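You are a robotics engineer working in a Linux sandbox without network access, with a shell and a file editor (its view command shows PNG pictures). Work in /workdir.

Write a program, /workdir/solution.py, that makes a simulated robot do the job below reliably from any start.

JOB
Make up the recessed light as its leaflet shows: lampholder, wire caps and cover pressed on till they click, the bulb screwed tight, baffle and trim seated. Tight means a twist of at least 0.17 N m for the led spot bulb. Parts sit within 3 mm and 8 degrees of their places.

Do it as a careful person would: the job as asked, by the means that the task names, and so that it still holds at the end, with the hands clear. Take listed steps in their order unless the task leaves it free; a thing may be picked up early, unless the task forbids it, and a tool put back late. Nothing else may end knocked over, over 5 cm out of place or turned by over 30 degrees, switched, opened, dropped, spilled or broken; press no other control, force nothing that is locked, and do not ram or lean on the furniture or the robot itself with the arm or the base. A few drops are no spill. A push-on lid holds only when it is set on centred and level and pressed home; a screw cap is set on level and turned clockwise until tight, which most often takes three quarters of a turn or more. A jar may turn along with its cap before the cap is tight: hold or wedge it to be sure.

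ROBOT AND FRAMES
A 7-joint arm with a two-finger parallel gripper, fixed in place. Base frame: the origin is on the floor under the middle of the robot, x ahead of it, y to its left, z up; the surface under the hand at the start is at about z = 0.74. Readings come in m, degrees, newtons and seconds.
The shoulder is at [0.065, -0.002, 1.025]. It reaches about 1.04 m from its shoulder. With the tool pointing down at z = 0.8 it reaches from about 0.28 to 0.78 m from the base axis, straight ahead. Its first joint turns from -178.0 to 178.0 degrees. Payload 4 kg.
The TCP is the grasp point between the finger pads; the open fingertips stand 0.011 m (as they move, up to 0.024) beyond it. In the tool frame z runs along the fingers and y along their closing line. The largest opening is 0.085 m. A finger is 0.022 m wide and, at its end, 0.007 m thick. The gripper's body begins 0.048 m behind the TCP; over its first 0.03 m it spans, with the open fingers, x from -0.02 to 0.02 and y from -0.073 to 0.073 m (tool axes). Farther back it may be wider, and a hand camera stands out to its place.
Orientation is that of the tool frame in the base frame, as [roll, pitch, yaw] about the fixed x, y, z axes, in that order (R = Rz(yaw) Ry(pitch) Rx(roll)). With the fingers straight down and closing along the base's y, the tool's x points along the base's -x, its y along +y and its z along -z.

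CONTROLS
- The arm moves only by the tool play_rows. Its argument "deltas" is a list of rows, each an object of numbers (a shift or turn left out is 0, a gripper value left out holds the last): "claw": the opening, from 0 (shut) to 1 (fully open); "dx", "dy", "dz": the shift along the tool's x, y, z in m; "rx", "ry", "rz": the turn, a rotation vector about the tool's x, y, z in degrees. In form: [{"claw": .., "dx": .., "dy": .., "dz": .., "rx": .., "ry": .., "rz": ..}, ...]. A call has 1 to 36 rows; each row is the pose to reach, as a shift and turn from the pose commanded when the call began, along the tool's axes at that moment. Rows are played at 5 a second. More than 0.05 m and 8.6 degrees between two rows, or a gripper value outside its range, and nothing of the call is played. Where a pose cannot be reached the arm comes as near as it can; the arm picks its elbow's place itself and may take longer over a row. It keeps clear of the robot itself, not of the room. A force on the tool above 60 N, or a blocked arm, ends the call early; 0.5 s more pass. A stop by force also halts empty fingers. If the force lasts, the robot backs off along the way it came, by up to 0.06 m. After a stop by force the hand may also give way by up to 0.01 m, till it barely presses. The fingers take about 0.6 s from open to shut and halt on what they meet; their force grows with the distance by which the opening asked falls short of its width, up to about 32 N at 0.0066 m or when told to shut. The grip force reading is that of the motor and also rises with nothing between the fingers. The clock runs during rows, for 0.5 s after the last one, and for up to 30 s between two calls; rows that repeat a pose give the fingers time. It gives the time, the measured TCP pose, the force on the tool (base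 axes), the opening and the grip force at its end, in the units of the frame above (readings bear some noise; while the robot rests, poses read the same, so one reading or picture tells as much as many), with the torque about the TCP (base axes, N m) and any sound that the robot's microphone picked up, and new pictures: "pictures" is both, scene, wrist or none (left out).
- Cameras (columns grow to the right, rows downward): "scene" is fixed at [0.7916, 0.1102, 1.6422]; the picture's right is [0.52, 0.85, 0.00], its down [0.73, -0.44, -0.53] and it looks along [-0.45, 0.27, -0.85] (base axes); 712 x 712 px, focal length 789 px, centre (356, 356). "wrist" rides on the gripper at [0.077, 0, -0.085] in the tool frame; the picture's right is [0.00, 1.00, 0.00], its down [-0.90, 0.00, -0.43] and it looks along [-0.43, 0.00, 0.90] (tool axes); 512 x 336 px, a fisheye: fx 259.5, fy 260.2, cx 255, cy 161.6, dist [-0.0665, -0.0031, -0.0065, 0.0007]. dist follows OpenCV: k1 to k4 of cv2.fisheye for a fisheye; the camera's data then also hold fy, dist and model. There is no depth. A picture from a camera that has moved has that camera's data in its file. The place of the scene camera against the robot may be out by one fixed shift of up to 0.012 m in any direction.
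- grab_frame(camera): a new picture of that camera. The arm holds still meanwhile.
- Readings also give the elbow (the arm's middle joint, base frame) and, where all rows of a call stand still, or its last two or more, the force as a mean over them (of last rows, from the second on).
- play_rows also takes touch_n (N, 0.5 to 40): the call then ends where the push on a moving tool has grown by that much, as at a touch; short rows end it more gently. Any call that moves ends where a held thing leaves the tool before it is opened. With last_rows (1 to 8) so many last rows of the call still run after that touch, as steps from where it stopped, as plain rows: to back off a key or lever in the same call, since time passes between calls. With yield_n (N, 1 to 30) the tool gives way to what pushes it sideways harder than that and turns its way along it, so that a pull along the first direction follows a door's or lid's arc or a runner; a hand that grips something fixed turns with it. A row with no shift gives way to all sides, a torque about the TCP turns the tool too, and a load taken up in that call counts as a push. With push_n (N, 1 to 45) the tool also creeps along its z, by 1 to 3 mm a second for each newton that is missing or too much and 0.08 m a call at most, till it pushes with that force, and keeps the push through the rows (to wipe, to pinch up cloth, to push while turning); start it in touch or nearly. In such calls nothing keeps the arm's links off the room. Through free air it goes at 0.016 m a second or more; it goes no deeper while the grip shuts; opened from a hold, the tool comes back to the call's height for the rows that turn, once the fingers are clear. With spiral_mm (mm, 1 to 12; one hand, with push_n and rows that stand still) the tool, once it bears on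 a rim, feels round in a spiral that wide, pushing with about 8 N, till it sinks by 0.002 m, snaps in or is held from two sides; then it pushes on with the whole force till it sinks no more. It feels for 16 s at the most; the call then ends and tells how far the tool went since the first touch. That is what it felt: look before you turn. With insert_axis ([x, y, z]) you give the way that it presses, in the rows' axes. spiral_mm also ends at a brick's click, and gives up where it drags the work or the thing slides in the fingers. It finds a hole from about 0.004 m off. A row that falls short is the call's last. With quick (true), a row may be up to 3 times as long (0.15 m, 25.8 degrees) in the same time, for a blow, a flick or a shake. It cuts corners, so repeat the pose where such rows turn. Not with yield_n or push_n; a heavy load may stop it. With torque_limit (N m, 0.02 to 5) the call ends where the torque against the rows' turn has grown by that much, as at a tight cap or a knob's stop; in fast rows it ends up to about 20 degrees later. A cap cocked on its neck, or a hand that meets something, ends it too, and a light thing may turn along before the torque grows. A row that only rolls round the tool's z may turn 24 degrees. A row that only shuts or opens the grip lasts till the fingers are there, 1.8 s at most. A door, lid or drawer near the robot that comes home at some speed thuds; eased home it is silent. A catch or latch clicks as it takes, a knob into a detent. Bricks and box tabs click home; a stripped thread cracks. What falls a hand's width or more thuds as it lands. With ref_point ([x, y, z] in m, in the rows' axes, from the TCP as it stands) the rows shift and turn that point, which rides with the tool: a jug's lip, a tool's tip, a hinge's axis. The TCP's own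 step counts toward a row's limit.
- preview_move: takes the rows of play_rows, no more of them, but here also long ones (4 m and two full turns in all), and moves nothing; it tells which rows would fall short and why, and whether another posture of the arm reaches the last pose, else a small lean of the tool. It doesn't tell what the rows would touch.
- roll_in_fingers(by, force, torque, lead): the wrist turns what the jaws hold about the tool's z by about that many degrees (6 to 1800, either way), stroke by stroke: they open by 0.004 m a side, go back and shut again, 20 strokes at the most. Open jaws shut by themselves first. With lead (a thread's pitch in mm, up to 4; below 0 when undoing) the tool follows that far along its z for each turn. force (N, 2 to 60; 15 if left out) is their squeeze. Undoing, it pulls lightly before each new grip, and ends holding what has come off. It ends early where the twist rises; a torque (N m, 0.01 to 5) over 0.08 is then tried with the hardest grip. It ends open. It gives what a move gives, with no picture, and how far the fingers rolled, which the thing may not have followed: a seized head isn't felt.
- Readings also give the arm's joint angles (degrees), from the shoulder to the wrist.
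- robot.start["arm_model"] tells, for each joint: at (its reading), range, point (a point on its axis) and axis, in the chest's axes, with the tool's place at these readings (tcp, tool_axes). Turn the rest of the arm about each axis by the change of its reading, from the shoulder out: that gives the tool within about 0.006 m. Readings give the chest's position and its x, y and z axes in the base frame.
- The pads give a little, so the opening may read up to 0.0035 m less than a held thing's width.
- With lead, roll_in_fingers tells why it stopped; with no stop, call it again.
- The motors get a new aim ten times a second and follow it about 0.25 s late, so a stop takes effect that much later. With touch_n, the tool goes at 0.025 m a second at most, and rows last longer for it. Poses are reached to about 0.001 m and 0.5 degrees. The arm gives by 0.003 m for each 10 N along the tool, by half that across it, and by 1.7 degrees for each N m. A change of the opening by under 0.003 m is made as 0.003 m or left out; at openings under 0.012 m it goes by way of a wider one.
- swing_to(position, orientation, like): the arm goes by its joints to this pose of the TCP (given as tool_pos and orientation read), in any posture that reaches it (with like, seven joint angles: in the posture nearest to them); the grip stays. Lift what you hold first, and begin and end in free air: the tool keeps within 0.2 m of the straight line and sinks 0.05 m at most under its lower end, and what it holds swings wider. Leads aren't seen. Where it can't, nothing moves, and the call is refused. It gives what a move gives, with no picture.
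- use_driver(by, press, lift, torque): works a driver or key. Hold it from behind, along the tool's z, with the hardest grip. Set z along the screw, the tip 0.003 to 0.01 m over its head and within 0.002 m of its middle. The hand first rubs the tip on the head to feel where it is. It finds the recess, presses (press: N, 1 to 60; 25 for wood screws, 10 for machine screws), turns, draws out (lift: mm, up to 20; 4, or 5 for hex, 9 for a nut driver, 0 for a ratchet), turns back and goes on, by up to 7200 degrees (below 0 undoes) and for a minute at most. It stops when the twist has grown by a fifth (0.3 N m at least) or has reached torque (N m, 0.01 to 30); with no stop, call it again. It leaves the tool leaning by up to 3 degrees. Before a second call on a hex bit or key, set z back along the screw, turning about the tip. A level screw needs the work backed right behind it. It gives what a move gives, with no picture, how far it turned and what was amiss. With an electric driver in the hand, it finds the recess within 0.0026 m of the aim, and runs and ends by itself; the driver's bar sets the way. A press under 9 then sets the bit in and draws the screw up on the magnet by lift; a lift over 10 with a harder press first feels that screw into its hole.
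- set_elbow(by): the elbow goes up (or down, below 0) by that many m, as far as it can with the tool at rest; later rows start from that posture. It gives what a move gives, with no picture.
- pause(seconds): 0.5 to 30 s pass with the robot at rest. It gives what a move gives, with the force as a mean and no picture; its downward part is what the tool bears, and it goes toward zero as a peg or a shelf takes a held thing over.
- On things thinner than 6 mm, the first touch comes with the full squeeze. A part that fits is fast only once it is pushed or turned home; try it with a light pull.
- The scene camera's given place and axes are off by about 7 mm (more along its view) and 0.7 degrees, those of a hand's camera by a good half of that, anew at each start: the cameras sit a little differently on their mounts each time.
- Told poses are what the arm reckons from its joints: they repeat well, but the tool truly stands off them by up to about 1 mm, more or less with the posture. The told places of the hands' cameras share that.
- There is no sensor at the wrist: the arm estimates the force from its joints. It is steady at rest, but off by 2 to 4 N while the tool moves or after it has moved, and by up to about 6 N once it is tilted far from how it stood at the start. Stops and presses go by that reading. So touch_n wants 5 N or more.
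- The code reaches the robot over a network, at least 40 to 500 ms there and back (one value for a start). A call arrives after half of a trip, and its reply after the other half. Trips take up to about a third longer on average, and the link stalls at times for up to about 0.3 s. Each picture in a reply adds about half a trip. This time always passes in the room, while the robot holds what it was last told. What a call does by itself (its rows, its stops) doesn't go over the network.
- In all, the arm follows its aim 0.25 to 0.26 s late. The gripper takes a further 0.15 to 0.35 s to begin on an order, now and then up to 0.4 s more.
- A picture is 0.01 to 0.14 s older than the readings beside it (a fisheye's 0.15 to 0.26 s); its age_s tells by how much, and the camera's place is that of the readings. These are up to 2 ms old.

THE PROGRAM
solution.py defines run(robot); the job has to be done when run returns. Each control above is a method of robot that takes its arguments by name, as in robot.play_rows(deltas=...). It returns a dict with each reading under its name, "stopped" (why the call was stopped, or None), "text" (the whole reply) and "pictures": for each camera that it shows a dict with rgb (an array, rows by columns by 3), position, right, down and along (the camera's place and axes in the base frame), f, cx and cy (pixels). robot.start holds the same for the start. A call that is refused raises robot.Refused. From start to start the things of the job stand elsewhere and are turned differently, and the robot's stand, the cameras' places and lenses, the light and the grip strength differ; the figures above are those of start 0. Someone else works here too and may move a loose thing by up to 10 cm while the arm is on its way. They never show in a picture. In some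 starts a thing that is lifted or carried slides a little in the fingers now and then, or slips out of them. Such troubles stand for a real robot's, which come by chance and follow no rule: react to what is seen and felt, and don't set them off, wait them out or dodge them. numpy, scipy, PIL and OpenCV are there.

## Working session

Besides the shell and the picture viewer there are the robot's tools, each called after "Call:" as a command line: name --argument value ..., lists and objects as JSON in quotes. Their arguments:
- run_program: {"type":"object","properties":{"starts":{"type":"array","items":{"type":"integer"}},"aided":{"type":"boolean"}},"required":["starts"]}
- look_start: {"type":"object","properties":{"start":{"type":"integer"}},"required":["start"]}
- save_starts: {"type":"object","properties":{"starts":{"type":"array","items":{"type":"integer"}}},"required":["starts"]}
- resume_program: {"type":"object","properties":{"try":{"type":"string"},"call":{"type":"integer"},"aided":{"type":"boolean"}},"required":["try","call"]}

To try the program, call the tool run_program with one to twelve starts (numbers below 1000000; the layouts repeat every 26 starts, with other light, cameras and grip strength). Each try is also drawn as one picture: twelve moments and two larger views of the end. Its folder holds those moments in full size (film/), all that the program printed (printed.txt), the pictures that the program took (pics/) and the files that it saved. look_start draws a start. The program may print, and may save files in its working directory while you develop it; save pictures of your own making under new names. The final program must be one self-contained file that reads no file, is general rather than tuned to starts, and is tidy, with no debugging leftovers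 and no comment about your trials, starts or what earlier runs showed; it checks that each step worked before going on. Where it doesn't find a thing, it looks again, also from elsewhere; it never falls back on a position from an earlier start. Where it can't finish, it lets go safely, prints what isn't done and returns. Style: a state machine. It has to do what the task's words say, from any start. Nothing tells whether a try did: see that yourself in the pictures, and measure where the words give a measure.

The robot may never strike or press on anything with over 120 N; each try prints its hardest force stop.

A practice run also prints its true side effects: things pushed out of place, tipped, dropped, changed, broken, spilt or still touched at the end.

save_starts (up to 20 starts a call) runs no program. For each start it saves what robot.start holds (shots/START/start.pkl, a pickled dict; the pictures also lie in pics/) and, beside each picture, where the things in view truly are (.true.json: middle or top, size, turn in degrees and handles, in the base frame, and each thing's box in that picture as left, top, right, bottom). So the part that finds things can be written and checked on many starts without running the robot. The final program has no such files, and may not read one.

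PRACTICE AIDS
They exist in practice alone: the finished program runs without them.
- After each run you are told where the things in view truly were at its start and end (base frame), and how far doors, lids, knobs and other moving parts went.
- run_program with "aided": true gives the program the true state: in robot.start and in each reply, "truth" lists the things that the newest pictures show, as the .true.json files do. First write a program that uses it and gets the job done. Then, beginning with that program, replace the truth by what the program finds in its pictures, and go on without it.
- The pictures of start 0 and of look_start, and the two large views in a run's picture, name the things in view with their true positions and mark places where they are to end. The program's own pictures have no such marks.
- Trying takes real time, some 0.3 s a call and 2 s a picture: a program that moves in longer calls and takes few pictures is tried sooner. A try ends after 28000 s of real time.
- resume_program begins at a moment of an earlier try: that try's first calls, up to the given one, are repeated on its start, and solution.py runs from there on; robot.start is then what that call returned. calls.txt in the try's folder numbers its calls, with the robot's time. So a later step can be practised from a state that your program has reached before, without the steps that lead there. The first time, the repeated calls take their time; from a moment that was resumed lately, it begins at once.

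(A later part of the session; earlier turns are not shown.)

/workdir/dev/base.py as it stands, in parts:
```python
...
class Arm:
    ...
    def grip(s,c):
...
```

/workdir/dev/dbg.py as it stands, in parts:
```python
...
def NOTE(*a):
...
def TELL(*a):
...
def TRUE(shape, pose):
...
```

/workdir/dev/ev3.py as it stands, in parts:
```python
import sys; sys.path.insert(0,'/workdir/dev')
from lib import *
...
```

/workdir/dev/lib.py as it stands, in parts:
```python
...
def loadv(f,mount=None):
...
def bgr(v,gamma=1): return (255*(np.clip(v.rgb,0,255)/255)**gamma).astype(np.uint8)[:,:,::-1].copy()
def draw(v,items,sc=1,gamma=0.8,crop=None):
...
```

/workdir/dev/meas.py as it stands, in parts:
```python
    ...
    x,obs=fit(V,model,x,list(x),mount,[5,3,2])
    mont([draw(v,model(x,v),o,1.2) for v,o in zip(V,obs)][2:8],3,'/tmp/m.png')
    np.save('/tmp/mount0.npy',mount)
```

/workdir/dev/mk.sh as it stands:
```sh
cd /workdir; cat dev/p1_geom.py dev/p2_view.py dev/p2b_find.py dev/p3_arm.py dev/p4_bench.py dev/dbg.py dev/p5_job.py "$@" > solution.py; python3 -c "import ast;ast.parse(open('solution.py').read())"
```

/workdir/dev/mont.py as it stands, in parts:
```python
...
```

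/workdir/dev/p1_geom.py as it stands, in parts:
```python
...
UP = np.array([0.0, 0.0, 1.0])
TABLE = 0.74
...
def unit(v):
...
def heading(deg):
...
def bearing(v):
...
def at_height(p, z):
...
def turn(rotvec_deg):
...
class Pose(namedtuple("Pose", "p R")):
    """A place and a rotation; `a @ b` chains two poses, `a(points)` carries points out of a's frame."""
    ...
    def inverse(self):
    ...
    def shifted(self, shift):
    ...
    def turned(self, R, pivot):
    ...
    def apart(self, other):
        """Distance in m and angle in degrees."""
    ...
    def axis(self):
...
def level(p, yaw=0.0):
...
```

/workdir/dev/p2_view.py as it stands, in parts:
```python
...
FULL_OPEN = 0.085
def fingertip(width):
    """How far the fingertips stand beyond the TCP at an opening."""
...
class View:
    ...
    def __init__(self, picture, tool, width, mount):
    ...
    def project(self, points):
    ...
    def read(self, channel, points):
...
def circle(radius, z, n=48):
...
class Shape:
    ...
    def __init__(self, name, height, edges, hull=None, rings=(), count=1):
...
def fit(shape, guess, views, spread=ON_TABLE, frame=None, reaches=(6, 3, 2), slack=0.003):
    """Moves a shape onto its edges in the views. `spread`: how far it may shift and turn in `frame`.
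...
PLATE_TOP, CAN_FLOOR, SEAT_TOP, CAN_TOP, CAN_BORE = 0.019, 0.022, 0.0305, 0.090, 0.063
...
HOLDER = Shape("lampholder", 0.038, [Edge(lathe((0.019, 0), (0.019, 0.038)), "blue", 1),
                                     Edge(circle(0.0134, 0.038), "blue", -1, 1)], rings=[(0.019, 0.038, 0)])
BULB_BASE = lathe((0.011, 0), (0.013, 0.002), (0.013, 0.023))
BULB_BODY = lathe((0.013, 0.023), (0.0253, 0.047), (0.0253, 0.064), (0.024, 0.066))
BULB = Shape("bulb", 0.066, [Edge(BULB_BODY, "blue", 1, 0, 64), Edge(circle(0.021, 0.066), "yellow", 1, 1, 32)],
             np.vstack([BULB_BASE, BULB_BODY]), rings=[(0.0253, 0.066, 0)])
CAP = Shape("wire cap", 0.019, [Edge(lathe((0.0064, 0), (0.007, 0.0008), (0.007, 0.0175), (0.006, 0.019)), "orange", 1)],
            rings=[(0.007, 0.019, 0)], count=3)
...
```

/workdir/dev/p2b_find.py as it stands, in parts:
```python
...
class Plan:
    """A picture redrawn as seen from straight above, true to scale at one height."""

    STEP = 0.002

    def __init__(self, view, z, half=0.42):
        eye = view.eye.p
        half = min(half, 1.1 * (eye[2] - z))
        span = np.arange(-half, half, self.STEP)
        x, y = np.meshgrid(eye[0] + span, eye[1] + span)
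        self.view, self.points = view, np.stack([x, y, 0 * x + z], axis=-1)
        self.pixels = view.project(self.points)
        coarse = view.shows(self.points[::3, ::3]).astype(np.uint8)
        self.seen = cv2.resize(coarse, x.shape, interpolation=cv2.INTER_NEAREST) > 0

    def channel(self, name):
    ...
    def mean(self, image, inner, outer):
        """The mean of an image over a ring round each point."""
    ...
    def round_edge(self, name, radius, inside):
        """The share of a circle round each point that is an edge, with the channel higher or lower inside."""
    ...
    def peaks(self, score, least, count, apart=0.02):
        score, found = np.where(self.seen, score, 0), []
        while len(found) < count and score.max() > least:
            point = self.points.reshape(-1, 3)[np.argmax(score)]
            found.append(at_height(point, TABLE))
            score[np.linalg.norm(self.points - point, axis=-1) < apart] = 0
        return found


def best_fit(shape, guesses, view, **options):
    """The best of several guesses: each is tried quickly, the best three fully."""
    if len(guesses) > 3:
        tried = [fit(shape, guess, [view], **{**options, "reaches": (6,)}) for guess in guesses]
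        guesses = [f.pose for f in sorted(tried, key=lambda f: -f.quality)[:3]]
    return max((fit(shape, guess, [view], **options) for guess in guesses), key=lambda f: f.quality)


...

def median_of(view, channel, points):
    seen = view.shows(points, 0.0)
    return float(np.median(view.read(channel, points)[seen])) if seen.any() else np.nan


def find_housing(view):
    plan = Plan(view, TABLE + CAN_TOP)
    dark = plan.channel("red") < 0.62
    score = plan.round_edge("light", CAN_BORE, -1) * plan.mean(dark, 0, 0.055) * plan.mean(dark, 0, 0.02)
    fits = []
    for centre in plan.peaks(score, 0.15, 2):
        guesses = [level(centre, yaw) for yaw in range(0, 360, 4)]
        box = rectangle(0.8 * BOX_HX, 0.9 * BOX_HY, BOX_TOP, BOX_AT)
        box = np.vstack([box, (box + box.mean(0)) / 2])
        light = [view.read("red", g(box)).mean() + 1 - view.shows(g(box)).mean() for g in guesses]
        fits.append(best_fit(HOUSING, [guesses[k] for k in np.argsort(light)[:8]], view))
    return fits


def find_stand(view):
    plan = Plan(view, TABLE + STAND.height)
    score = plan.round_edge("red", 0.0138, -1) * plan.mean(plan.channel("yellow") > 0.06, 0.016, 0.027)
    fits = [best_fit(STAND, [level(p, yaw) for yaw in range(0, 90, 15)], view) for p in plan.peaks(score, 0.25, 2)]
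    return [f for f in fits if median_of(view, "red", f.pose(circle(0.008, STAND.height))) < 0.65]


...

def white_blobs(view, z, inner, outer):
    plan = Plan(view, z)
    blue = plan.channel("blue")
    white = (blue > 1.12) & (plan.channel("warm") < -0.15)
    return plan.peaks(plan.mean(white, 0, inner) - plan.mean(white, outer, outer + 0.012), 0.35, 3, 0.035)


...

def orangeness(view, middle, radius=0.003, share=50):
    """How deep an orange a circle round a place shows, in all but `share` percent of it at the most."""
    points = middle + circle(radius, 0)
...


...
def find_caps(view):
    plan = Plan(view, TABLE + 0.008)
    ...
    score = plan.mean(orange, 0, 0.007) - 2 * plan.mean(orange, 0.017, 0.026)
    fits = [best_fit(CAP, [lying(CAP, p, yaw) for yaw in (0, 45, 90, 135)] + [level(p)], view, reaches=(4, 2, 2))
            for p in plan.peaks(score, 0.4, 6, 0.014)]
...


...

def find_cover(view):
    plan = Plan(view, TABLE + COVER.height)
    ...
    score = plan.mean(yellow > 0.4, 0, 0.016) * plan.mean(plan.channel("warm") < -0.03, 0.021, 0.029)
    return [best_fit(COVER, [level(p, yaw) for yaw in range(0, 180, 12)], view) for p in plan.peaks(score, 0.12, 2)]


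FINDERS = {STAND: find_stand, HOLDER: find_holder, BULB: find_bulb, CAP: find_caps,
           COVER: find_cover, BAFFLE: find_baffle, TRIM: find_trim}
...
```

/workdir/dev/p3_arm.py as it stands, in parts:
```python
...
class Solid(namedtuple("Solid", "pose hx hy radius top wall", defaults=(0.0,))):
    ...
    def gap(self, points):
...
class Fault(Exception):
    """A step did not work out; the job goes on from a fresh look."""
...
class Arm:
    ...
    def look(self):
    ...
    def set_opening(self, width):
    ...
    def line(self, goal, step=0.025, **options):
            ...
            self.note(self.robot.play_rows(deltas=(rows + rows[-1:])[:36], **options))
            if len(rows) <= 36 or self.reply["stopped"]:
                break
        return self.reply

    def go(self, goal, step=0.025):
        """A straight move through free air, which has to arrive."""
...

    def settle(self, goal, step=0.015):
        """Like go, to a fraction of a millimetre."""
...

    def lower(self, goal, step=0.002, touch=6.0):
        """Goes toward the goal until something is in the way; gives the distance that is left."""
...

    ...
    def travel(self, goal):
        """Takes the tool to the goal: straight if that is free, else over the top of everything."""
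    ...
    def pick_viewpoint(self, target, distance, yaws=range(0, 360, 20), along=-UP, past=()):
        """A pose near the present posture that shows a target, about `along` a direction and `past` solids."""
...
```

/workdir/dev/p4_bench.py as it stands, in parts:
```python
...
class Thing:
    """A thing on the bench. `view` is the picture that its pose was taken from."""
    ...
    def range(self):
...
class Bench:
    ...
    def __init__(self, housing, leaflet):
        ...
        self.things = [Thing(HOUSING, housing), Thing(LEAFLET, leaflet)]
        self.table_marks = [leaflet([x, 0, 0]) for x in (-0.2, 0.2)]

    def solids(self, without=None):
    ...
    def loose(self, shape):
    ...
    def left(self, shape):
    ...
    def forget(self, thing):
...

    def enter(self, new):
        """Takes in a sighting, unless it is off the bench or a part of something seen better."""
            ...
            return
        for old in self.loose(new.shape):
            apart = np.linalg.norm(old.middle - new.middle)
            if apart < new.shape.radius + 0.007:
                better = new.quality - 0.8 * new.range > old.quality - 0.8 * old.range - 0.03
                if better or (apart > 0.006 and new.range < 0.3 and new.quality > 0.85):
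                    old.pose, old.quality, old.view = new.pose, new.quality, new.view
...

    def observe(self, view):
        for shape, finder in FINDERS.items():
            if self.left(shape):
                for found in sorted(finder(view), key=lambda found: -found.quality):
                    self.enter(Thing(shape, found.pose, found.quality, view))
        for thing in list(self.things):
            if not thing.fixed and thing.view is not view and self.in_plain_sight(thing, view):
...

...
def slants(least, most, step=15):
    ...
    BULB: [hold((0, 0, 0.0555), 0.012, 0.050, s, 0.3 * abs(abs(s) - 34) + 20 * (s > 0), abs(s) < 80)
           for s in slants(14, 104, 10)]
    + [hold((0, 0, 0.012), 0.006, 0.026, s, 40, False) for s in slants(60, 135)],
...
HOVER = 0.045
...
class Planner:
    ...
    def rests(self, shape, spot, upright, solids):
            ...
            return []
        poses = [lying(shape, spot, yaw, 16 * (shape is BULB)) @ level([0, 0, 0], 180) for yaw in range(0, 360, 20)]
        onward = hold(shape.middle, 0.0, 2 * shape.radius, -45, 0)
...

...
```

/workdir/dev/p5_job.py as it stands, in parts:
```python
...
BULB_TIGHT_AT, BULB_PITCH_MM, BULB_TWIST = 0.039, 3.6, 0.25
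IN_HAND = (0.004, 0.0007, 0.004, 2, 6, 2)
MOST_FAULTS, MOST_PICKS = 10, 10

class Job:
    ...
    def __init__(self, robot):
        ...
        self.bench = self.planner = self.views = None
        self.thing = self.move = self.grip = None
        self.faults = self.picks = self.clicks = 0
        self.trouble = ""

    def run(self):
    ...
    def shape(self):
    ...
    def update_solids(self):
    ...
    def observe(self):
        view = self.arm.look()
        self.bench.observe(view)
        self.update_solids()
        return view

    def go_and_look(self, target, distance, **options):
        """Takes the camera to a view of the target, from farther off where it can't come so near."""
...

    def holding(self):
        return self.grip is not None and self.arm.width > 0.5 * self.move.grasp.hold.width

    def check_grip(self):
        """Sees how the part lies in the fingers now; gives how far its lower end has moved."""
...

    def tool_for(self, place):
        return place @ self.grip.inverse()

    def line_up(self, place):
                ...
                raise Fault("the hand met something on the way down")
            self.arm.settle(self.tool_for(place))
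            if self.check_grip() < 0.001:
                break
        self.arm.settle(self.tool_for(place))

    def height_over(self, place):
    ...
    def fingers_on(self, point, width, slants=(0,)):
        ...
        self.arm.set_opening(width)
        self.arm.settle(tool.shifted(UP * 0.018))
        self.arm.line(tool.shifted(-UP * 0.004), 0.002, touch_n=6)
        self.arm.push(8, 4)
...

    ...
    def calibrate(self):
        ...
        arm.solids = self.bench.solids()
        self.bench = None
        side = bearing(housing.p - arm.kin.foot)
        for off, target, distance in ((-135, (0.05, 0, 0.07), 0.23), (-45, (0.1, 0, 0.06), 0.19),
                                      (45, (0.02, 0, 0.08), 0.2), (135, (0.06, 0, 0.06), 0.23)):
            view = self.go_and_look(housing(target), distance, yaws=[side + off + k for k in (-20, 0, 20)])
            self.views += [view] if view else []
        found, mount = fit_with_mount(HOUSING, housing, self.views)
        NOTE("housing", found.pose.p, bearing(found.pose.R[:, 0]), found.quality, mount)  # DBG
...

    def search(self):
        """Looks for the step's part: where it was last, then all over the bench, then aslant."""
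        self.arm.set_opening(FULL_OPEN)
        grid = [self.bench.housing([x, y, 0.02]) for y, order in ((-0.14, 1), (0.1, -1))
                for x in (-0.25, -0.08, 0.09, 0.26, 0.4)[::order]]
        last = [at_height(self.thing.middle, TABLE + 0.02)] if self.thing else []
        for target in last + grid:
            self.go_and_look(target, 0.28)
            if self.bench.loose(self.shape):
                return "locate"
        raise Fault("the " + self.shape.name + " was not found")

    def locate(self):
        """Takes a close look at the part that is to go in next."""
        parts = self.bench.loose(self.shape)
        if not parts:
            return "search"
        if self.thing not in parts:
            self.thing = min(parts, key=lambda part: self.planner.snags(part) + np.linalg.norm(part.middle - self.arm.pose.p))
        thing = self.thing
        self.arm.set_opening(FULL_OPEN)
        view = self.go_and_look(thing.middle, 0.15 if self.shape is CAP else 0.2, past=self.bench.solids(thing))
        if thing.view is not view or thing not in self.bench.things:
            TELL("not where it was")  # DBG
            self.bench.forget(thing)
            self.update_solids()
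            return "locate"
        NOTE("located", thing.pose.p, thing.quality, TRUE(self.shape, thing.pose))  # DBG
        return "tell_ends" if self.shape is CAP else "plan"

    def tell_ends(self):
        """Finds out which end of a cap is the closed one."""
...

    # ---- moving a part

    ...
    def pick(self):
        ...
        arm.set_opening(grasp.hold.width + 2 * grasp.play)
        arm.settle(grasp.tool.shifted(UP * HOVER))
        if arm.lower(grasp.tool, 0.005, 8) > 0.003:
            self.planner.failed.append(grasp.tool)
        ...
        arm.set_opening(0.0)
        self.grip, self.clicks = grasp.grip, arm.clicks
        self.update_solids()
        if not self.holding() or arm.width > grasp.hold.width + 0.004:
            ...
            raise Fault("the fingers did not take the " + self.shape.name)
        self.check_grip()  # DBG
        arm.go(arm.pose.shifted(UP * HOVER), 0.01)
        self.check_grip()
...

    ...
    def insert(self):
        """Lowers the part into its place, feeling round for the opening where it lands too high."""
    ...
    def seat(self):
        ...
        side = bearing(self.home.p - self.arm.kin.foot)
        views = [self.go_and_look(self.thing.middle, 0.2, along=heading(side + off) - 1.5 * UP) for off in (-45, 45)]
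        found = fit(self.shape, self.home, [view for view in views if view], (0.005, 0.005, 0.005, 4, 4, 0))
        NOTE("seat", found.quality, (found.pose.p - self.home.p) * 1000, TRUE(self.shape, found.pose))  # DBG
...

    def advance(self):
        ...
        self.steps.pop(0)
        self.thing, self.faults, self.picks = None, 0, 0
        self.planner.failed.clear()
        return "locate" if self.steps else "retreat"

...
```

```bash
cd /workdir; cat > dev/show.py <<'E'
import sys; sys.path.insert(0,'/workdir/dev')
from lib import *
# show.py run cols scale half n1 n2 ...  : draws held/target part
SH={s.name.split()[-1]:s for s in FINDERS}
run=glob.glob(f'/workdir/runs/{int(sys.argv[1]):03d}_start*')[0]; cols=int(sys.argv[2]); sc=float(sys.argv[3]); half=int(sys.argv[4]); ims=[]
for n in sys.argv[5:]:
    if ':' in n:
        r,n=n.split(':'); run=glob.glob(f'/workdir/runs/{int(r):03d}_start*')[0]
    f=glob.glob(f'{run}/v{int(n):03d}_*.pkl')[0]; v=loadv(f); d=v.d; sh=SH.get(v.name.split('_')[1])
    pose=v.tool@Pose(*d['grip']) if d['grip'] else Pose(*d['thing']) if d['thing'] else None
    im=draw(v,[(sh,pose)] if pose and sh else [],sc,0.8,(pose(sh.middle),half) if half and pose else None)
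    cv2.putText(im,run[-12:].strip('/ns')+' '+v.name[:-4],(3,14),0,0.45,(255,255,0),1); ims.append(im)
while len(ims)%cols: ims.append(ims[0]*0)
cv2.imwrite('/tmp/m.png',np.vstack([np.hstack(ims[k:k+cols]) for k in range(0,len(ims),cols)]))
E
python3 dev/show.py 20 3 3 230 9 10 11 12 13 14
```

```text
(no output)
```

View /tmp/m.png

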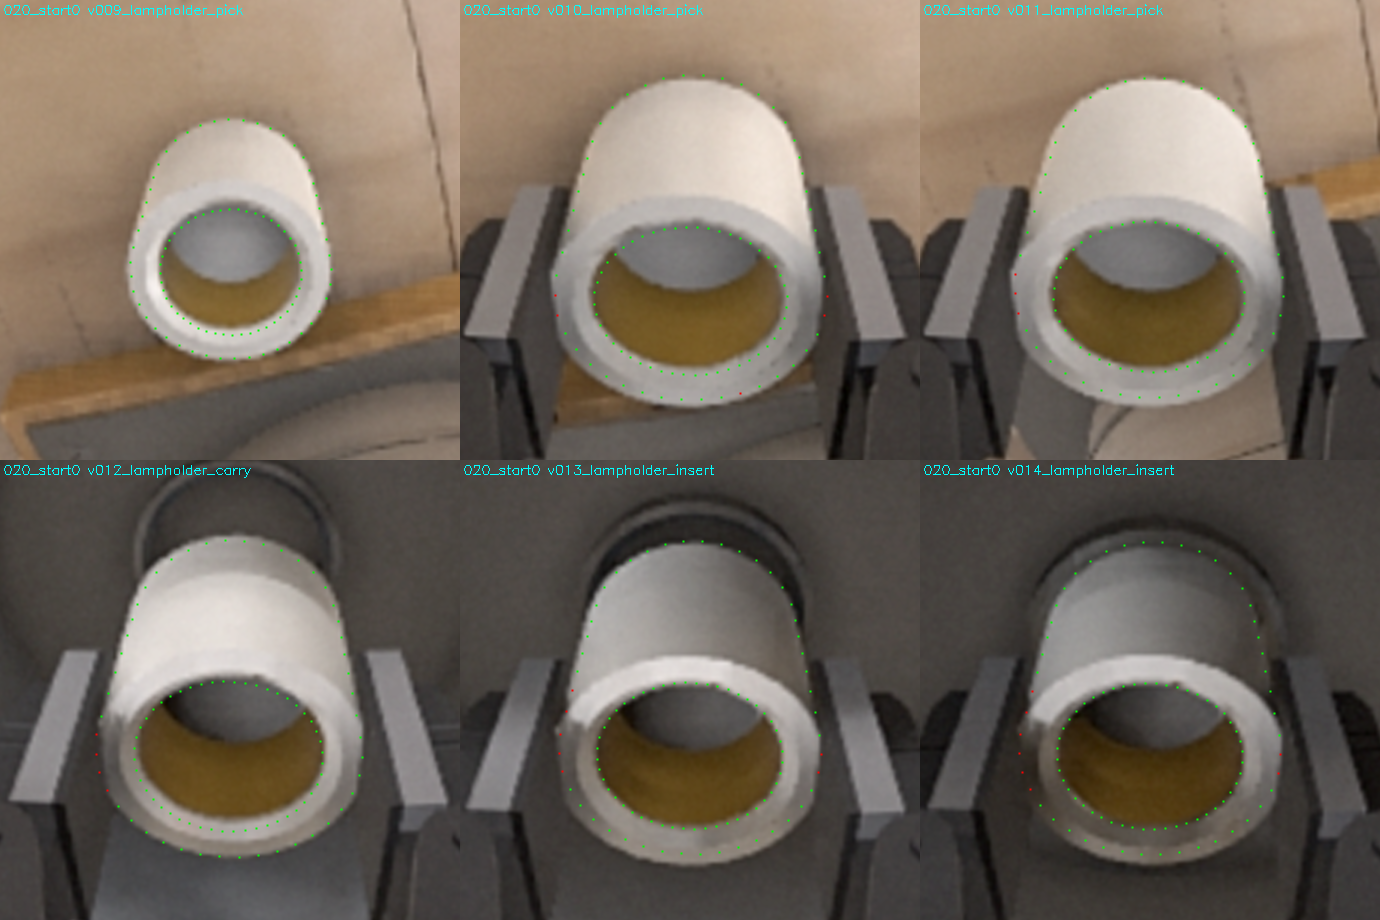

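```bash
cd /workdir; cat > /tmp/e.py <<'E'
import sys; sys.path.insert(0,'/workdir/dev')
from lib import *
for n in range(10,15):
    v=loadv(glob.glob(f'/workdir/runs/020_start0/v{n:03d}*')[0]); t=[t for t in v.d['truth'] if 'holder' in t['name']][0]
    print(n,v.tool.inverse()(t['centre'])*1000,t['tilt'],Pose(*v.d['grip'])(HOLDER.middle)*1000,v.width, v.project(v.tool([[0,0.0186,0.024],[0,0,0]])).round(1).tolist(), v.d['mount'])
ims=[cv2.resize(bgr(loadv(glob.glob(f'/workdir/runs/020_start0/v{n:03d}*')[0]))[120:300,150:360],None,fx=3,fy=3) for n in (11,12)]
cv2.imwrite('/tmp/m.png',np.hstack(ims))
E
python3 /tmp/e.py
```

```text
10 [-0.2755 -0.5282 23.5031] 0 [ 0.   0.  23.8] 0.0372 [[290.1, 199.3], [250.6, 232.4]] [ 0.0448  0.0123 -0.0268  0.002   0.0048  0.0081]
11 [-0.6319 -0.5488 23.4021] 0 [-0.8404 -0.2564 25.4951] 0.0372 [[290.6, 199.7], [251.0, 233.1]] [ 0.0448  0.0123 -0.0268  0.002   0.0048  0.0081]
12 [-0.5362  0.3162 26.5946] 3 [-0.9704 -0.4664 26.2167] 0.0367 [[289.7, 198.9], [250.1, 232.1]] [ 0.0448  0.0123 -0.0268  0.002   0.0048  0.0081]
13 [ 0.1251  0.2485 26.804 ] 2 [-0.8195 -0.2215 28.5305] 0.0367 [[290.0, 198.8], [250.4, 232.0]] [ 0.0448  0.0123 -0.0268  0.002   0.0048  0.0081]
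14 [-0.3421  0.4993 26.7986] 1 [-1.0339 -0.3761 28.8368] 0.0367 [[289.6, 199.3], [249.9, 232.6]] [ 0.0448  0.0123 -0.0268  0.002   0.0048  0.0081]
```

View /tmp/m.png

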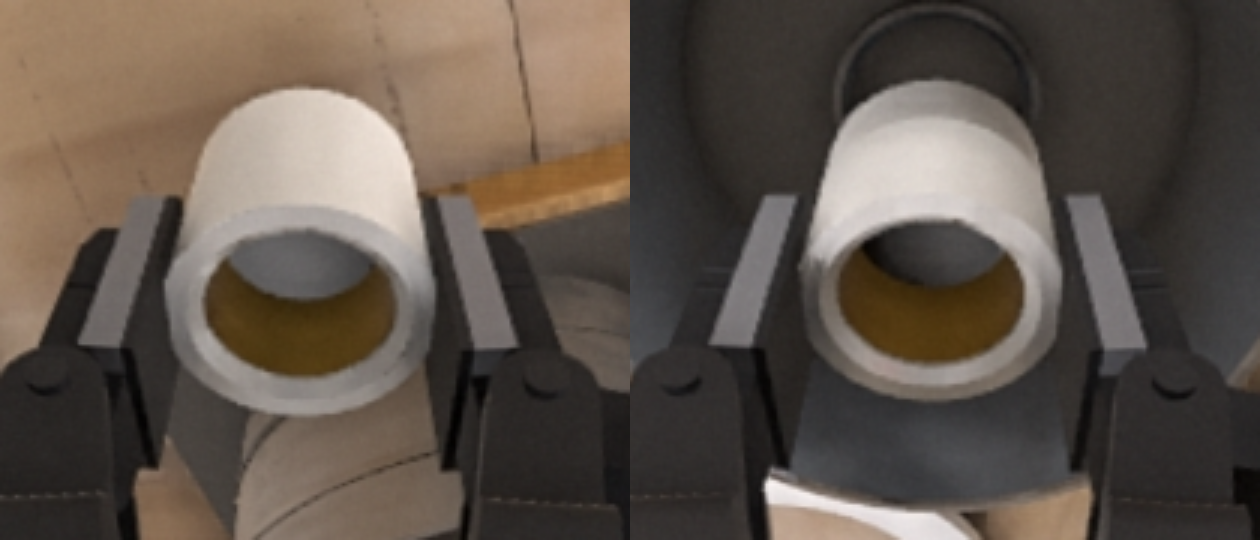

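```bash
cd /workdir; python3 - <<'E'
s=open('dev/p3_arm.py').read()
old=s[s.index("    def settle("):s.index("    def lower(")]
s=s.replace(old,"")
s=s.replace('''            if len(rows) <= 36 or self.reply["stopped"]:
                break
        return self.reply
''','''            stopped = self.reply["stopped"]
            if stopped and "left the tool" in stopped and not len(self.load):
                continue
            if stopped or len(rows) <= 36:
                break
        return self.reply
''')
open('dev/p3_arm.py','w').write(s)
s=open('dev/p5_job.py').read()
old=s[s.index("    def check_grip("):s.index("    def tool_for(")]
new='''    def see_grip(self):
        """The part's pose in the tool frame as the picture shows it, or None."""
        arm = self.arm
        between_pads = arm.pose @ level([0, 0, fingertip(arm.width) - 0.006])
        found = fit(self.shape, arm.pose @ self.seen, [arm.look()], IN_HAND, between_pads, (10, 6, 3, 2), 0.001)
        NOTE("grip q", found.quality, "moved", ((arm.pose.inverse() @ found.pose).p - self.seen.p) * 1000, float(found.pose.apart(arm.pose @ self.seen)[1]), TRUE(self.shape, arm.pose @ self.grip))  # DBG
        return arm.pose.inverse() @ found.pose if found.quality > 0.55 else None

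    def check_grip(self):
        """Whether the part has slid in the fingers since it was last seen there; if so, the grip is corrected."""
        if not self.holding():
            raise Fault("the " + self.shape.name + " slipped out of the fingers")
        seen = self.see_grip() or self.seen
        distance, angle = seen.apart(self.seen)
        if distance < 0.0013 and angle < 2.5:
            return False
        self.grip, self.seen = seen @ self.seen.inverse() @ self.grip, seen
        self.update_solids()
        TELL("slid %.1f mm %.1f deg" % (distance * 1000, angle), TRUE(self.shape, self.arm.pose @ self.grip))  # DBG
        return True

'''
s=s.replace(old,new)
s=s.replace('''            self.arm.settle(self.tool_for(place))
            if self.check_grip() < 0.001:
                break
        self.arm.settle(self.tool_for(place))
''','''            if not self.check_grip():
                break
''')
s=s.replace("        self.arm.settle(tool.shifted(UP * 0.018))\n","        self.arm.go(tool.shifted(UP * 0.016), 0.01)\n")
s=s.replace("        arm.settle(grasp.tool.shifted(UP * HOVER))\n","")
s=s.replace('''        self.grip, self.clicks = grasp.grip, arm.clicks
''','''        self.grip = self.seen = grasp.grip.shifted((arm.pose.inverse() @ grasp.tool).p * (1, 0, 1))
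        self.clicks = arm.clicks
''')
s=s.replace('''        self.check_grip()  # DBG
        arm.go(arm.pose.shifted(UP * HOVER), 0.01)''','''        self.seen = self.see_grip() or self.seen
        arm.go(arm.pose.shifted(UP * HOVER), 0.01)''')
s=s.replace("            self.check_grip()  # DBG\n","            self.see_grip()  # DBG\n")
s=s.replace("self.thing = self.move = self.grip = None","self.thing = self.move = self.grip = self.seen = None")
s=s.replace('''            self.bench.forget(thing)
            self.update_solids()
            return "locate"
        NOTE("located"''','''            self.bench.forget(thing)
            self.update_solids()
            self.misses += 1
            if self.misses > MOST_MISSES:
                raise Fault("the " + self.shape.name + " was not found")
            return "locate"
        NOTE("located"''')
s=s.replace("self.faults = self.picks = self.clicks = 0","self.faults = self.picks = self.misses = self.clicks = 0")
s=s.replace("self.thing, self.faults, self.picks = None, 0, 0","self.thing, self.faults, self.picks, self.misses = None, 0, 0, 0")
s=s.replace("MOST_FAULTS, MOST_PICKS = 10, 10","MOST_FAULTS, MOST_PICKS, MOST_MISSES = 3, 10, 4")
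open('dev/p5_job.py','w').write(s)
E
sh dev/mk.sh
cat > dev/lg.sh <<'E'
# lg.sh run [pattern]: notes of a run
f=$(ls -d /workdir/runs/$(printf %03d $1)_start*)/log.txt
grep -E "^(##|====)" $f | grep -v "## pic" | sed 's/true-est/T/; s/^## //' | awk '/^====/{st=$2"/"$3; next}{print st": "$0}' | grep -E "${2:-.}" | cut -c1-${3:-170}
E
```

```text
(no output)
```

Call:
run_program --starts '[0]' --aided true

```text
start 0: the program ran to its end; ended at 174 s after 103 calls; force stops 0; side effects: none; picture: runs/021_start0/film.png
truly, at the start (base frame, m): light baffle middle [0.198, 0.374, 0.758], turned -52.0 degrees; light trim ring middle [0.145, 0.576, 0.749], turned -8.0 degrees; porcelain lampholder middle [0.341, 0.632, 0.759], turned -124.0 degrees; led spot bulb middle [0.597, 0.422, 0.76], turned 10.0 degrees; push-on wire cap middle [0.544, 0.486, 0.747], turned -115.0 degrees; push-on wire cap middle [0.489, 0.387, 0.747], turned 100.0 degrees; push-on wire cap middle [0.632, 0.329, 0.747], turned 121.0 degrees; splice cover middle [0.633, 0.527, 0.745], turned -171.0 degrees
truly, at the end (base frame, m): light baffle middle [0.198, 0.374, 0.758], turned -52.0 degrees; light trim ring middle [0.145, 0.576, 0.749], turned -8.0 degrees; porcelain lampholder middle [0.376, 0.638, 0.759], turned -83.0 degrees; led spot bulb middle [0.597, 0.422, 0.76], turned 10.0 degrees; push-on wire cap middle [0.544, 0.486, 0.747], turned -115.0 degrees; push-on wire cap middle [0.489, 0.387, 0.747], turned 100.0 degrees; push-on wire cap middle [0.632, 0.329, 0.747], turned 121.0 degrees; splice cover middle [0.633, 0.527, 0.745], turned -171.0 degrees; recessed light leaflet middle [0.3, 0.816, 0.873], turned -2.0 degrees
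lampholder/carry t60: FAULT a move was stopped: stopped in row 4: the held thing left the tool; the commanded pose is now the measured one
lampholder/search t98: FAULT the lampholder was not found
lampholder/search t135: FAULT the lampholder was not found
lampholder/search t173: FAULT the lampholder was not found
Not done: lampholder, bulb, wire cap, wire cap, wire cap, cover, baffle, trim - the lampholder was not found
```

```bash
cd /workdir; sed -n '/==== lampholder pick/,/==== lampholder search/p' runs/021_start0/log.txt | sed 's/| torque: \[[^]]*\]//; s/| q: \[[^]]*\]//' | cut -c1-200; python3 dev/show.py 21 3 1 0 11 12 13 14 18 19
```

```text
==== lampholder pick
t: 44.2 | p: [0.3865 0.5938 0.8875] | o: [-179.9 -11.8 140.0] | force: [0.0 0.9 -0.7]  | width: 0.0851 
t: 48.6 | p: [0.3412 0.6323 0.8855] | o: [180.0 -0.2 74.9] | force: [-1.8 -1.0 2.1]  | width: 0.0851 
t: 50.0 | p: [0.341 0.632 0.8281] | o: [-179.9 0.1 74.9] | force: [-2.8 -0.2 2.4]  | width: 0.0851 
## pic v009_lampholder_pick.pkl
## pre q 0.7812 [0.2906 0.4706 0.    ] true-est [-0.4 -0.8  0. ] tilt 0/0.0 dyaw -124
t: 51.5 | p: [0.3411 0.6321 0.8285] | o: [-179.9 0.0 74.9] | force: [-2.7 -0.2 2.4]  | width: 0.0543 
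t: 54.3 | p: [0.3409 0.6322 0.7824] | o: [-179.9 0.0 74.9] | force: [-0.4 2.5 2.7]  | width: 0.0539 
t: 56.6 | p: [0.341 0.6322 0.7825] | o: [-180.0 0.0 75.3] | force: [-0.5 1.3 2.3]  | width: 0.0372 
## pic v010_lampholder_pick.pkl
## grip q 0.8919 moved [-1.9302 -0.1338  1.5719] 1.8555 true-est [-0.  -0.3  0. ] tilt 0/0.0 dyaw 162
t: 58.7 | p: [0.3409 0.6324 0.8277] | o: [-179.9 0.0 75.3] | force: [-0.8 1.6 -0.9]  | width: 0.0372 
## pic v011_lampholder_pick.pkl
## grip q 0.9054 moved [-0.1862  0.0606  0.1516] 0.1660 true-est [ 0.1 -0.5 -0.2] tilt 0/0.1 dyaw 162
==== lampholder carry
t: 60.4 | p: [0.3406 0.6326 0.907] | o: [-180.0 0.0 75.3] | force: [-1.5 0.7 1.0]  | width: 0.0  | stopped in row 4: the held thing left the tool
## !! FAULT a move was stopped: stopped in row 4: the held thing left the tool; the commanded pose is now the measured one
==== lampholder recover
==== lampholder locate
==== lampholder search
```

View /tmp/m.png

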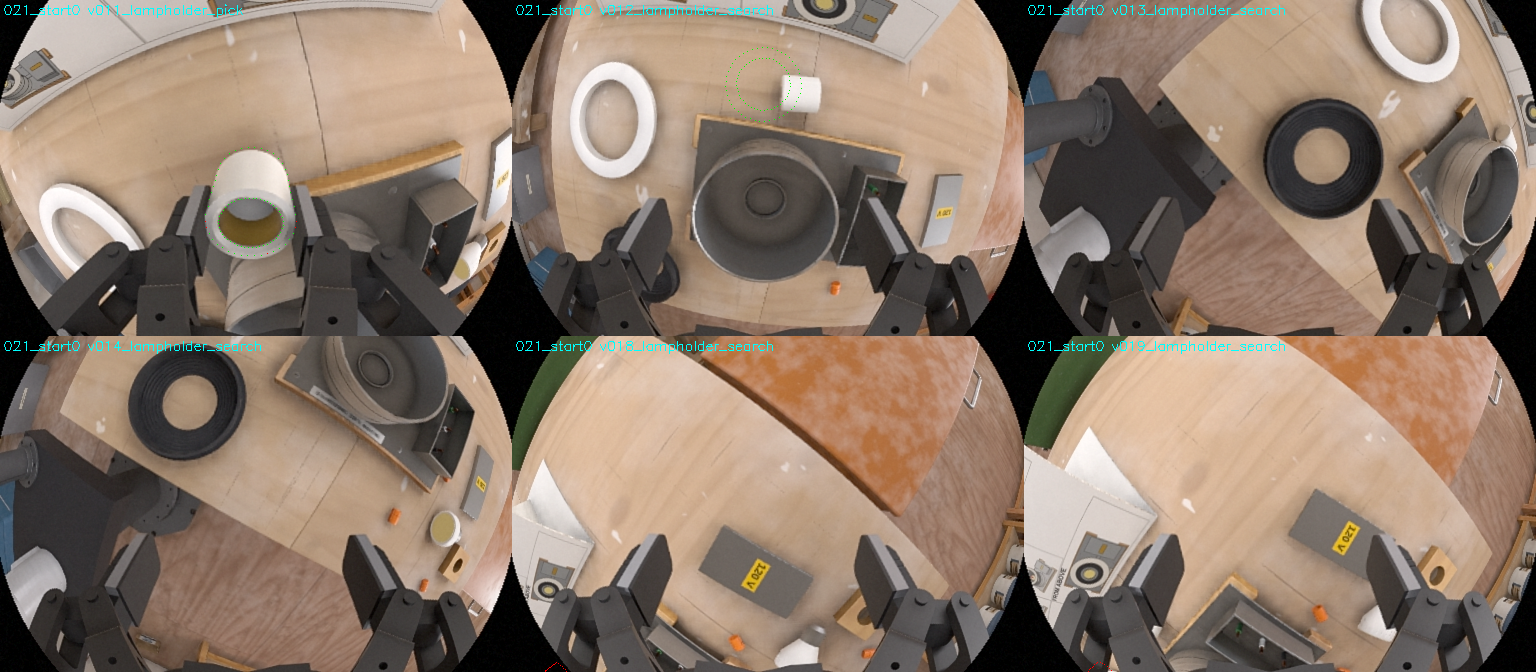

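```bash
cd /workdir; python3 - <<'E'
s=open('dev/p2b_find.py').read()
s=s.replace('''    """A picture redrawn as seen from straight above, true to scale at one height."""''','''    """A picture redrawn as seen from straight above, true to scale at one height over a floor."""''')
s=s.replace('''    def __init__(self, view, z, half=0.42):
        eye = view.eye.p
        half = min(half, 1.1 * (eye[2] - z))
''','''    def __init__(self, view, height, floor=TABLE):
        eye, z = view.eye.p, floor + height
        half = np.clip(1.1 * (eye[2] - z), 0.1, 0.42)
''')
s=s.replace('''        self.view, self.points = view, np.stack([x, y, 0 * x + z], axis=-1)''','''        self.view, self.floor, self.points = view, floor, np.stack([x, y, 0 * x + z], axis=-1)''')
s=s.replace("found.append(at_height(point, TABLE))","found.append(at_height(point, self.floor))")
old=s[s.index("def best_fit("):s.index("def median_of(")]
s=s.replace(old,'''def best_fit(shape, guesses, views, **options):
    """The best of several guesses: each is tried quickly, the best three fully."""
    if len(guesses) > 3:
        tried = [fit(shape, guess, views, **{**options, "reaches": (6,)}) for guess in guesses]
        guesses = [f.pose for f in sorted(tried, key=lambda f: -f.quality)[:3]]
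    return max((fit(shape, guess, views, **options) for guess in guesses), key=lambda f: f.quality)


def lying(shape, spot, yaw, rise=0.0):
    """A round part on its side at a spot, its top end toward yaw and raised by `rise` degrees."""
    R = turn(UP * yaw) @ turn([0, 90 - rise, 0])
    pose = Pose(spot - R @ shape.middle, R)
    return pose.shifted(UP * (spot[2] - pose(shape.hull)[:, 2].min()))


def reversed_ends(shape, pose):
    return pose.turned(turn(pose.R[:, 1] * 180), pose(shape.middle))


''')
s=s.replace("np.argsort(light)[:8]], view)","np.argsort(light)[:8]], [view])")
s=s.replace("Plan(view, TABLE + CAN_TOP)","Plan(view, CAN_TOP)")
for n in ("stand","trim","baffle","holder","bulb","caps","cover"):
    s=s.replace(f"def find_{n}(view):",f"def find_{n}(view, floor):")
import re
s=re.sub(r"Plan\(view, TABLE \+ ([A-Za-z.0-9]+)\)",r"Plan(view, \1, floor)",s)
s=s.replace("range(0, 90, 15)], view)","range(0, 90, 15)], [view])").replace("range(0, 180, 12)], view)","range(0, 180, 12)], [view])").replace("+ [level(p)], view, reaches","+ [level(p)], [view], reaches")
old=s[s.index("def white_blobs("):s.index("def orangeness(")]
s=s.replace(old,'''def white_blobs(view, floor, inner, outer):
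    plan = Plan(view, outer / 1.5, floor)
    white = (plan.channel("blue") > 1.12) & (plan.channel("warm") < -0.15)
    return plan.peaks(plan.mean(white, 0, inner) - plan.mean(white, outer, outer + 0.012), 0.35, 3, 0.035)


def find_holder(view, floor):
    plan = Plan(view, HOLDER.height, floor)
    score = plan.round_edge("blue", 0.019, 1) + plan.round_edge("blue", 0.0134, -1)
    fits = [fit(HOLDER, level(p), [view]) for p in plan.peaks(score, 0.5, 3)]
    fits = [f for f in fits if median_of(view, "blue", f.pose(circle(0.0165, HOLDER.height))) > 1.05]
    if not any(f.quality > 0.85 for f in fits):
        for p in white_blobs(view, floor, 0.015, 0.029):
            guesses = [lying(HOLDER, p, yaw) for yaw in range(0, 360, 30)] + [reversed_ends(HOLDER, level(p))]
            fits.append(best_fit(HOLDER, guesses, [view]))
    return fits


def find_bulb(view, floor):
    fits = []
    for p in white_blobs(view, floor, 0.02, 0.036):
        guesses = [lying(BULB, p - 0.008 * heading(yaw), yaw, BULB_RISE) for yaw in range(0, 360, 20)]
        fits.append(best_fit(BULB, guesses + [reversed_ends(BULB, level(p))], [view], reaches=(10, 6, 3, 2)))
    return fits


''')
old=s[s.index("def find_cover("):s.index("def find_cover(")]
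s=s.replace("def find_cover(",'''def holder_sense(view, pose):
    """Above 0 where the picture shows the lampholder's bore at the pose's top, below 0 where at its bottom."""
    end_on = unit(pose.inverse()(view.eye.p) - HOLDER.middle)[2]
    if abs(end_on) < 0.5:
        return 0.0
    inner, rim = (np.median(view.read("blue", pose(circle(r, HOLDER.height * (end_on > 0))))) for r in (0.0105, 0.016))
    return np.sign(end_on) * np.clip(0.85 - inner / rim, -0.1, 0.3)


SENSES = {CAP: cap_sense, HOLDER: holder_sense}


def find_cover(''')
open('dev/p2b_find.py','w').write(s)

s=open('dev/p2_view.py').read()
s=s.replace("BULB_BASE = ","BULB_RISE = 16\nBULB_BASE = ")
open('dev/p2_view.py','w').write(s)

s=open('dev/p4_bench.py').read()
s=s.replace("16 * (shape is BULB)","BULB_RISE * (shape is BULB)")
s=s.replace("for s in slants(14, 104, 10)]","for s in slants(14, 144, 10)]")
s=s.replace('''        self.table_marks = [leaflet''','''        self.mirages = []
        self.table_marks = [leaflet''')
s=s.replace('''            return
        for old in self.loose(new.shape):''','''            return
        if new.quality < 0.9 and any(shape is new.shape and np.linalg.norm(p - new.middle) < 0.02 for shape, p in self.mirages):
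            return
        if not self.borne(new):
            return
        for old in self.loose(new.shape):''')
s=s.replace('''    def enter(self, new):''','''    def borne(self, thing):
        """Whether there is something under a thing for it to rest on."""
        points = thing.pose(thing.shape.hull)
        points[:, 2] = points[:, 2].min() - 0.012
        return points[0, 2] < TABLE or min(solid.gap(points).min() for solid in self.solids()) < 0

    def enter(self, new):''')
s=s.replace('''    def observe(self, view):
        for shape, finder in FINDERS.items():
            if self.left(shape):
                for found in sorted(finder(view), key=lambda found: -found.quality):
                    self.enter(Thing(shape, found.pose, found.quality, view))
''','''    def observe(self, view, fallen=None):
        """Takes in all that a picture shows; a `fallen` shape is also looked for on top of other things."""
        for shape, finder in FINDERS.items():
            floors = (TABLE, TABLE + 0.02) if shape is fallen else (TABLE,) if self.left(shape) else ()
            for found in sorted((found for floor in floors for found in finder(view, floor)), key=lambda f: -f.quality):
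                self.enter(Thing(shape, found.pose, found.quality, view))
''')
s=s.replace('''                better = new.quality - 0.8 * new.range > old.quality - 0.8 * old.range - 0.03
''','''                better = new.quality - 0.8 * new.range > old.quality - 0.8 * old.range - 0.03 * (old.view is not new.view)
''')
s=s.replace("if better or (apart > 0.006 and new.range < 0.3 and new.quality > 0.85):","if better or old.view is None or (apart > 0.006 and old.view is not new.view and new.range < 0.3 and new.quality > 0.85):")
open('dev/p4_bench.py','w').write(s)

s=open('dev/p5_job.py').read()
s=s.replace("self.bench.observe(view)\n        self.update_solids()\n        return view","self.bench.observe(view, self.shape if self.fallen else None)\n        self.update_solids()\n        return view")
old=s[s.index("    def go_and_look("):s.index("    def holding(")]
s=s.replace(old,'''    def go_to_view(self, target, distance, **options):
        """Takes the camera to a view of the target, from farther off where it can't come so near."""
        for more in (0.0, 0.03, 0.07, 0.13):
            pose = self.arm.pick_viewpoint(target, distance + more, **options)
            if pose:
                self.arm.travel(pose)
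                return True
        return False

    def view_thing(self, along=-UP):
        distance = 0.15 if self.shape is CAP else 0.2
        return self.go_to_view(self.thing.middle, distance, along=along, past=self.bench.solids(self.thing))

    def lose_thing(self):
        """Forgets a part that isn't where it seemed to be."""
        TELL("not where it was", self.thing.quality, self.thing.middle, TRUE(self.shape, self.thing.pose))  # DBG
        self.bench.mirages.append((self.shape, self.thing.middle))
        self.bench.forget(self.thing)
        self.update_solids()
        self.misses += 1
        if self.misses > MOST_MISSES:
            raise Fault("the " + self.shape.name + " was not found")
        return "locate"

''')
s=s.replace('''        self.bench = None
        side = bearing(housing.p''','''        side = bearing(housing.p''')
s=s.replace('''            view = self.go_and_look(housing(target), distance, yaws=[side + off + k for k in (-20, 0, 20)])
            self.views += [view] if view else []
''','''            if self.go_to_view(housing(target), distance, yaws=[side + off + k for k in (-20, 0, 20)]):
                self.views.append(arm.look())
''')
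s=s.replace('''            self.go_and_look(target, 0.28)
            if self.bench.loose(self.shape):''','''            if self.go_to_view(target, 0.28):
                self.observe()
            if self.bench.loose(self.shape):''')
s=s.replace('''        self.arm.set_opening(FULL_OPEN)
        grid =''','''        self.arm.set_opening(FULL_OPEN)
        self.fallen = True
        grid =''')
old=s[s.index("        thing = self.thing\n        self.arm.set_opening(FULL_OPEN)"):s.index("    # ---- moving a part")]
s=s.replace(old,'''        self.arm.set_opening(FULL_OPEN)
        self.thing.view = None
        if self.view_thing():
            self.observe()
        return "measure" if self.thing.view and self.thing in self.bench.things else self.lose_thing()

    def measure(self):
        """Adds slanted views, to see whether the part lies flat and which way round it is."""
        thing, shape = self.thing, self.shape
        views, pose, sense = [thing.view], thing.pose, 0.0
        NOTE("located", thing.pose.p, thing.quality, TRUE(shape, thing.pose))  # DBG
        for end in (1, -1):
            on_its_side = abs(pose.axis[2]) < 0.7
            aside = pose.axis if on_its_side else heading(bearing(self.arm.kin.foot - pose.p) + 45)
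            if self.view_thing(-UP - end * unit(at_height(aside, 0)) * (1.0 if on_its_side else 0.6)):
                views.append(self.arm.look())
            guesses = [pose.turned(turn(UP * yaw), thing.middle) for yaw in ((0, 90) if shape is HOLDER else (0,))]
            flat = best_fit(shape, guesses, views)
            leaning = fit(shape, flat.pose, views, LEANING, reaches=(12, 8, 5, 3, 2))
            pose, thing.quality = leaning if leaning.quality > flat.quality + 0.12 else flat
            sense = sum(SENSES[shape](view, pose) for view in views) if shape in SENSES else 1.0
            NOTE("measured", flat.quality, leaning.quality, "sense", [round(float(SENSES[shape](view, pose)), 3) for view in views] if shape in SENSES else "", TRUE(shape, pose))  # DBG
            if thing.quality > 0.75 and abs(sense) > 0.1 and (shape is not CAP or not on_its_side):
                break
        thing.pose = pose if sense >= 0 else reversed_ends(shape, pose)
        self.update_solids()
        return "plan" if thing.quality > 0.5 else self.lose_thing()

''')
s=s.replace("IN_HAND = (","LEANING = (0.02, 0.02, 0.01, 15, 15, 15)\nIN_HAND = (")
s=s.replace('''        self.trouble = ""
''','''        self.trouble, self.fallen = "", False
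''')
s=s.replace('''        views = [self.go_and_look(self.thing.middle, 0.2, along=heading(side + off) - 1.5 * UP) for off in (-45, 45)]
        found = fit(self.shape, self.home, [view for view in views if view], (0.005, 0.005, 0.005, 4, 4, 0))''','''        views = [self.arm.look() for off in (-45, 45) if self.view_thing(heading(side + off) - 1.5 * UP)]
        found = fit(self.shape, self.home, views, (0.005, 0.005, 0.005, 4, 4, 0))''')
s=s.replace('''        self.planner.failed.clear()
''','''        self.fallen = False
        self.planner.failed.clear()
''')
s=s.replace("MOST_FAULTS, MOST_PICKS, MOST_MISSES = 3, 10, 4","MOST_FAULTS, MOST_PICKS, MOST_MISSES = 5, 10, 5")
s=s.replace('''        raise Fault("the " + self.shape.name + " was not found")

    def locate''','''        self.faults += 3  # DBG
        raise Fault("the " + self.shape.name + " was not found")

    def locate''')
open('dev/p5_job.py','w').write(s)
E
sh dev/mk.sh
```

```text
(no output)
```

Call:
run_program --starts '[0,1]' --aided true

```text
start 0: the program ran to its end; ended at 1000 s after 452 calls; force stops 0; side effects: none; picture: runs/022_start0/film.png
truly, at the start (base frame, m): light baffle middle [0.198, 0.374, 0.758], turned -52.0 degrees; light trim ring middle [0.145, 0.576, 0.749], turned -8.0 degrees; porcelain lampholder middle [0.341, 0.632, 0.759], turned -124.0 degrees; led spot bulb middle [0.597, 0.422, 0.76], turned 10.0 degrees; push-on wire cap middle [0.544, 0.486, 0.747], turned -115.0 degrees; push-on wire cap middle [0.489, 0.387, 0.747], turned 100.0 degrees; push-on wire cap middle [0.632, 0.329, 0.747], turned 121.0 degrees; splice cover middle [0.633, 0.527, 0.745], turned -171.0 degrees
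truly, at the end (base frame, m): light baffle middle [0.36, 0.521, 0.826], turned 40.0 degrees; light trim ring middle [0.36, 0.521, 0.846], turned 67.0 degrees; porcelain lampholder middle [0.36, 0.52, 0.781], turned 146.0 degrees; led spot bulb middle [0.36, 0.52, 0.812], turned -57.0 degrees; splice cover middle [0.478, 0.52, 0.799], turned -180.0 degrees; recessed light leaflet middle [0.3, 0.816, 0.873], turned -2.0 degrees
bulb/carry t152: slid 1.4 mm 0.5 deg true-est [-0.5  0.6 -0.9] tilt 1/0.5 dyaw 0
cap/carry t411: slid 2.0 mm 4.1 deg true-est [ 2.8  4.2 -0.7] tilt 2/4.0 dyaw -11
cap/carry t598: slid 2.8 mm 4.1 deg true-est [1.3 3.3 0. ] tilt 0/4.1 dyaw 11
cap/carry t655: slid 1.3 mm 0.4 deg true-est [-0.1  0.3 -0.1] tilt 1/0.8 dyaw -109
cap/carry t735: slid 0.7 mm 2.5 deg true-est [0.8 0.8 0. ] tilt 2/2.3 dyaw 1
The light is made up.

start 1: the program ran to its end; ended at 1280 s after 493 calls; force stops 0; side effects: none; picture: runs/022_start1/film.png
truly, at the start (base frame, m): light baffle middle [0.187, 0.487, 0.758], turned -19.0 degrees; light trim ring middle [0.358, 0.634, 0.749], turned 44.0 degrees; porcelain lampholder middle [0.436, 0.187, 0.759], turned -154.0 degrees; led spot bulb middle [0.722, 0.179, 0.76], turned -114.0 degrees; push-on wire cap middle [0.566, 0.447, 0.747], turned 9.0 degrees; push-on wire cap middle [0.474, 0.108, 0.747], turned -159.0 degrees; push-on wire cap middle [0.548, 0.068, 0.747], turned 164.0 degrees; splice cover middle [0.63, 0.251, 0.745], turned -52.0 degrees
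truly, at the end (base frame, m): light baffle middle [0.446, 0.432, 0.826], turned 26.0 degrees; light trim ring middle [0.447, 0.432, 0.846], turned 132.0 degrees; porcelain lampholder middle [0.446, 0.431, 0.781], turned 71.0 degrees; led spot bulb middle [0.446, 0.431, 0.812], turned -72.0 degrees; splice cover middle [0.529, 0.348, 0.799], turned -46.0 degrees; recessed light leaflet middle [0.726, 0.546, 0.873], turned -29.0 degrees
cap/pick t642: slid 0.9 mm 3.8 deg true-est [-0.5  0.3  1.9] tilt 90/93.7 dyaw -90
cap/carry t658: slid 1.4 mm 0.8 deg true-est [-0.6  0.9  0.9] tilt 4/0.8 dyaw 11
cap/pick t709: FAULT the fingers did not take the wire cap
cap/locate t715: not where it was 1.0000 [0.4748 0.1622 0.7495] true-est [64.2 76.8 -0.5] tilt 0/0.0 dyaw 130
cap/insert t774: slid 1.6 mm 2.3 deg true-est [-0.6 -0.8 -0.7] tilt 0/2.2 dyaw -19
cap/carry t948: slid 4.0 mm 6.2 deg true-est [-3.1  2.9  2.3] tilt 1/5.9 dyaw 10
cap/set_down t952: slid 1.6 mm 1.5 deg true-est [-2.9  1.6  2.2] tilt 6/1.4 dyaw 10
cap/set_down t954: slid 4.4 mm 6.1 deg true-est [ 0.8 -2.4  0.4] tilt 7/6.0 dyaw 10
cap/set_down t956: slid 2.1 mm 7.1 deg true-est [-0.5 -0.1  2.2] tilt 2/7.0 dyaw 11
cap/carry t1011: slid 1.3 mm 1.9 deg true-est [-1.1  1.2 -0.4] tilt 0/1.6 dyaw 131
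cover/carry t1078: slid 3.4 mm 0.3 deg true-est [0.6 2.2 2. ] tilt 0/0.1 dyaw -90
cover/insert t1081: slid 1.4 mm 0.5 deg true-est [0.9 2.6 3.3] tilt 0/0.5 dyaw -89
cover/insert t1090: spiral 4.7871
The light is made up.
```

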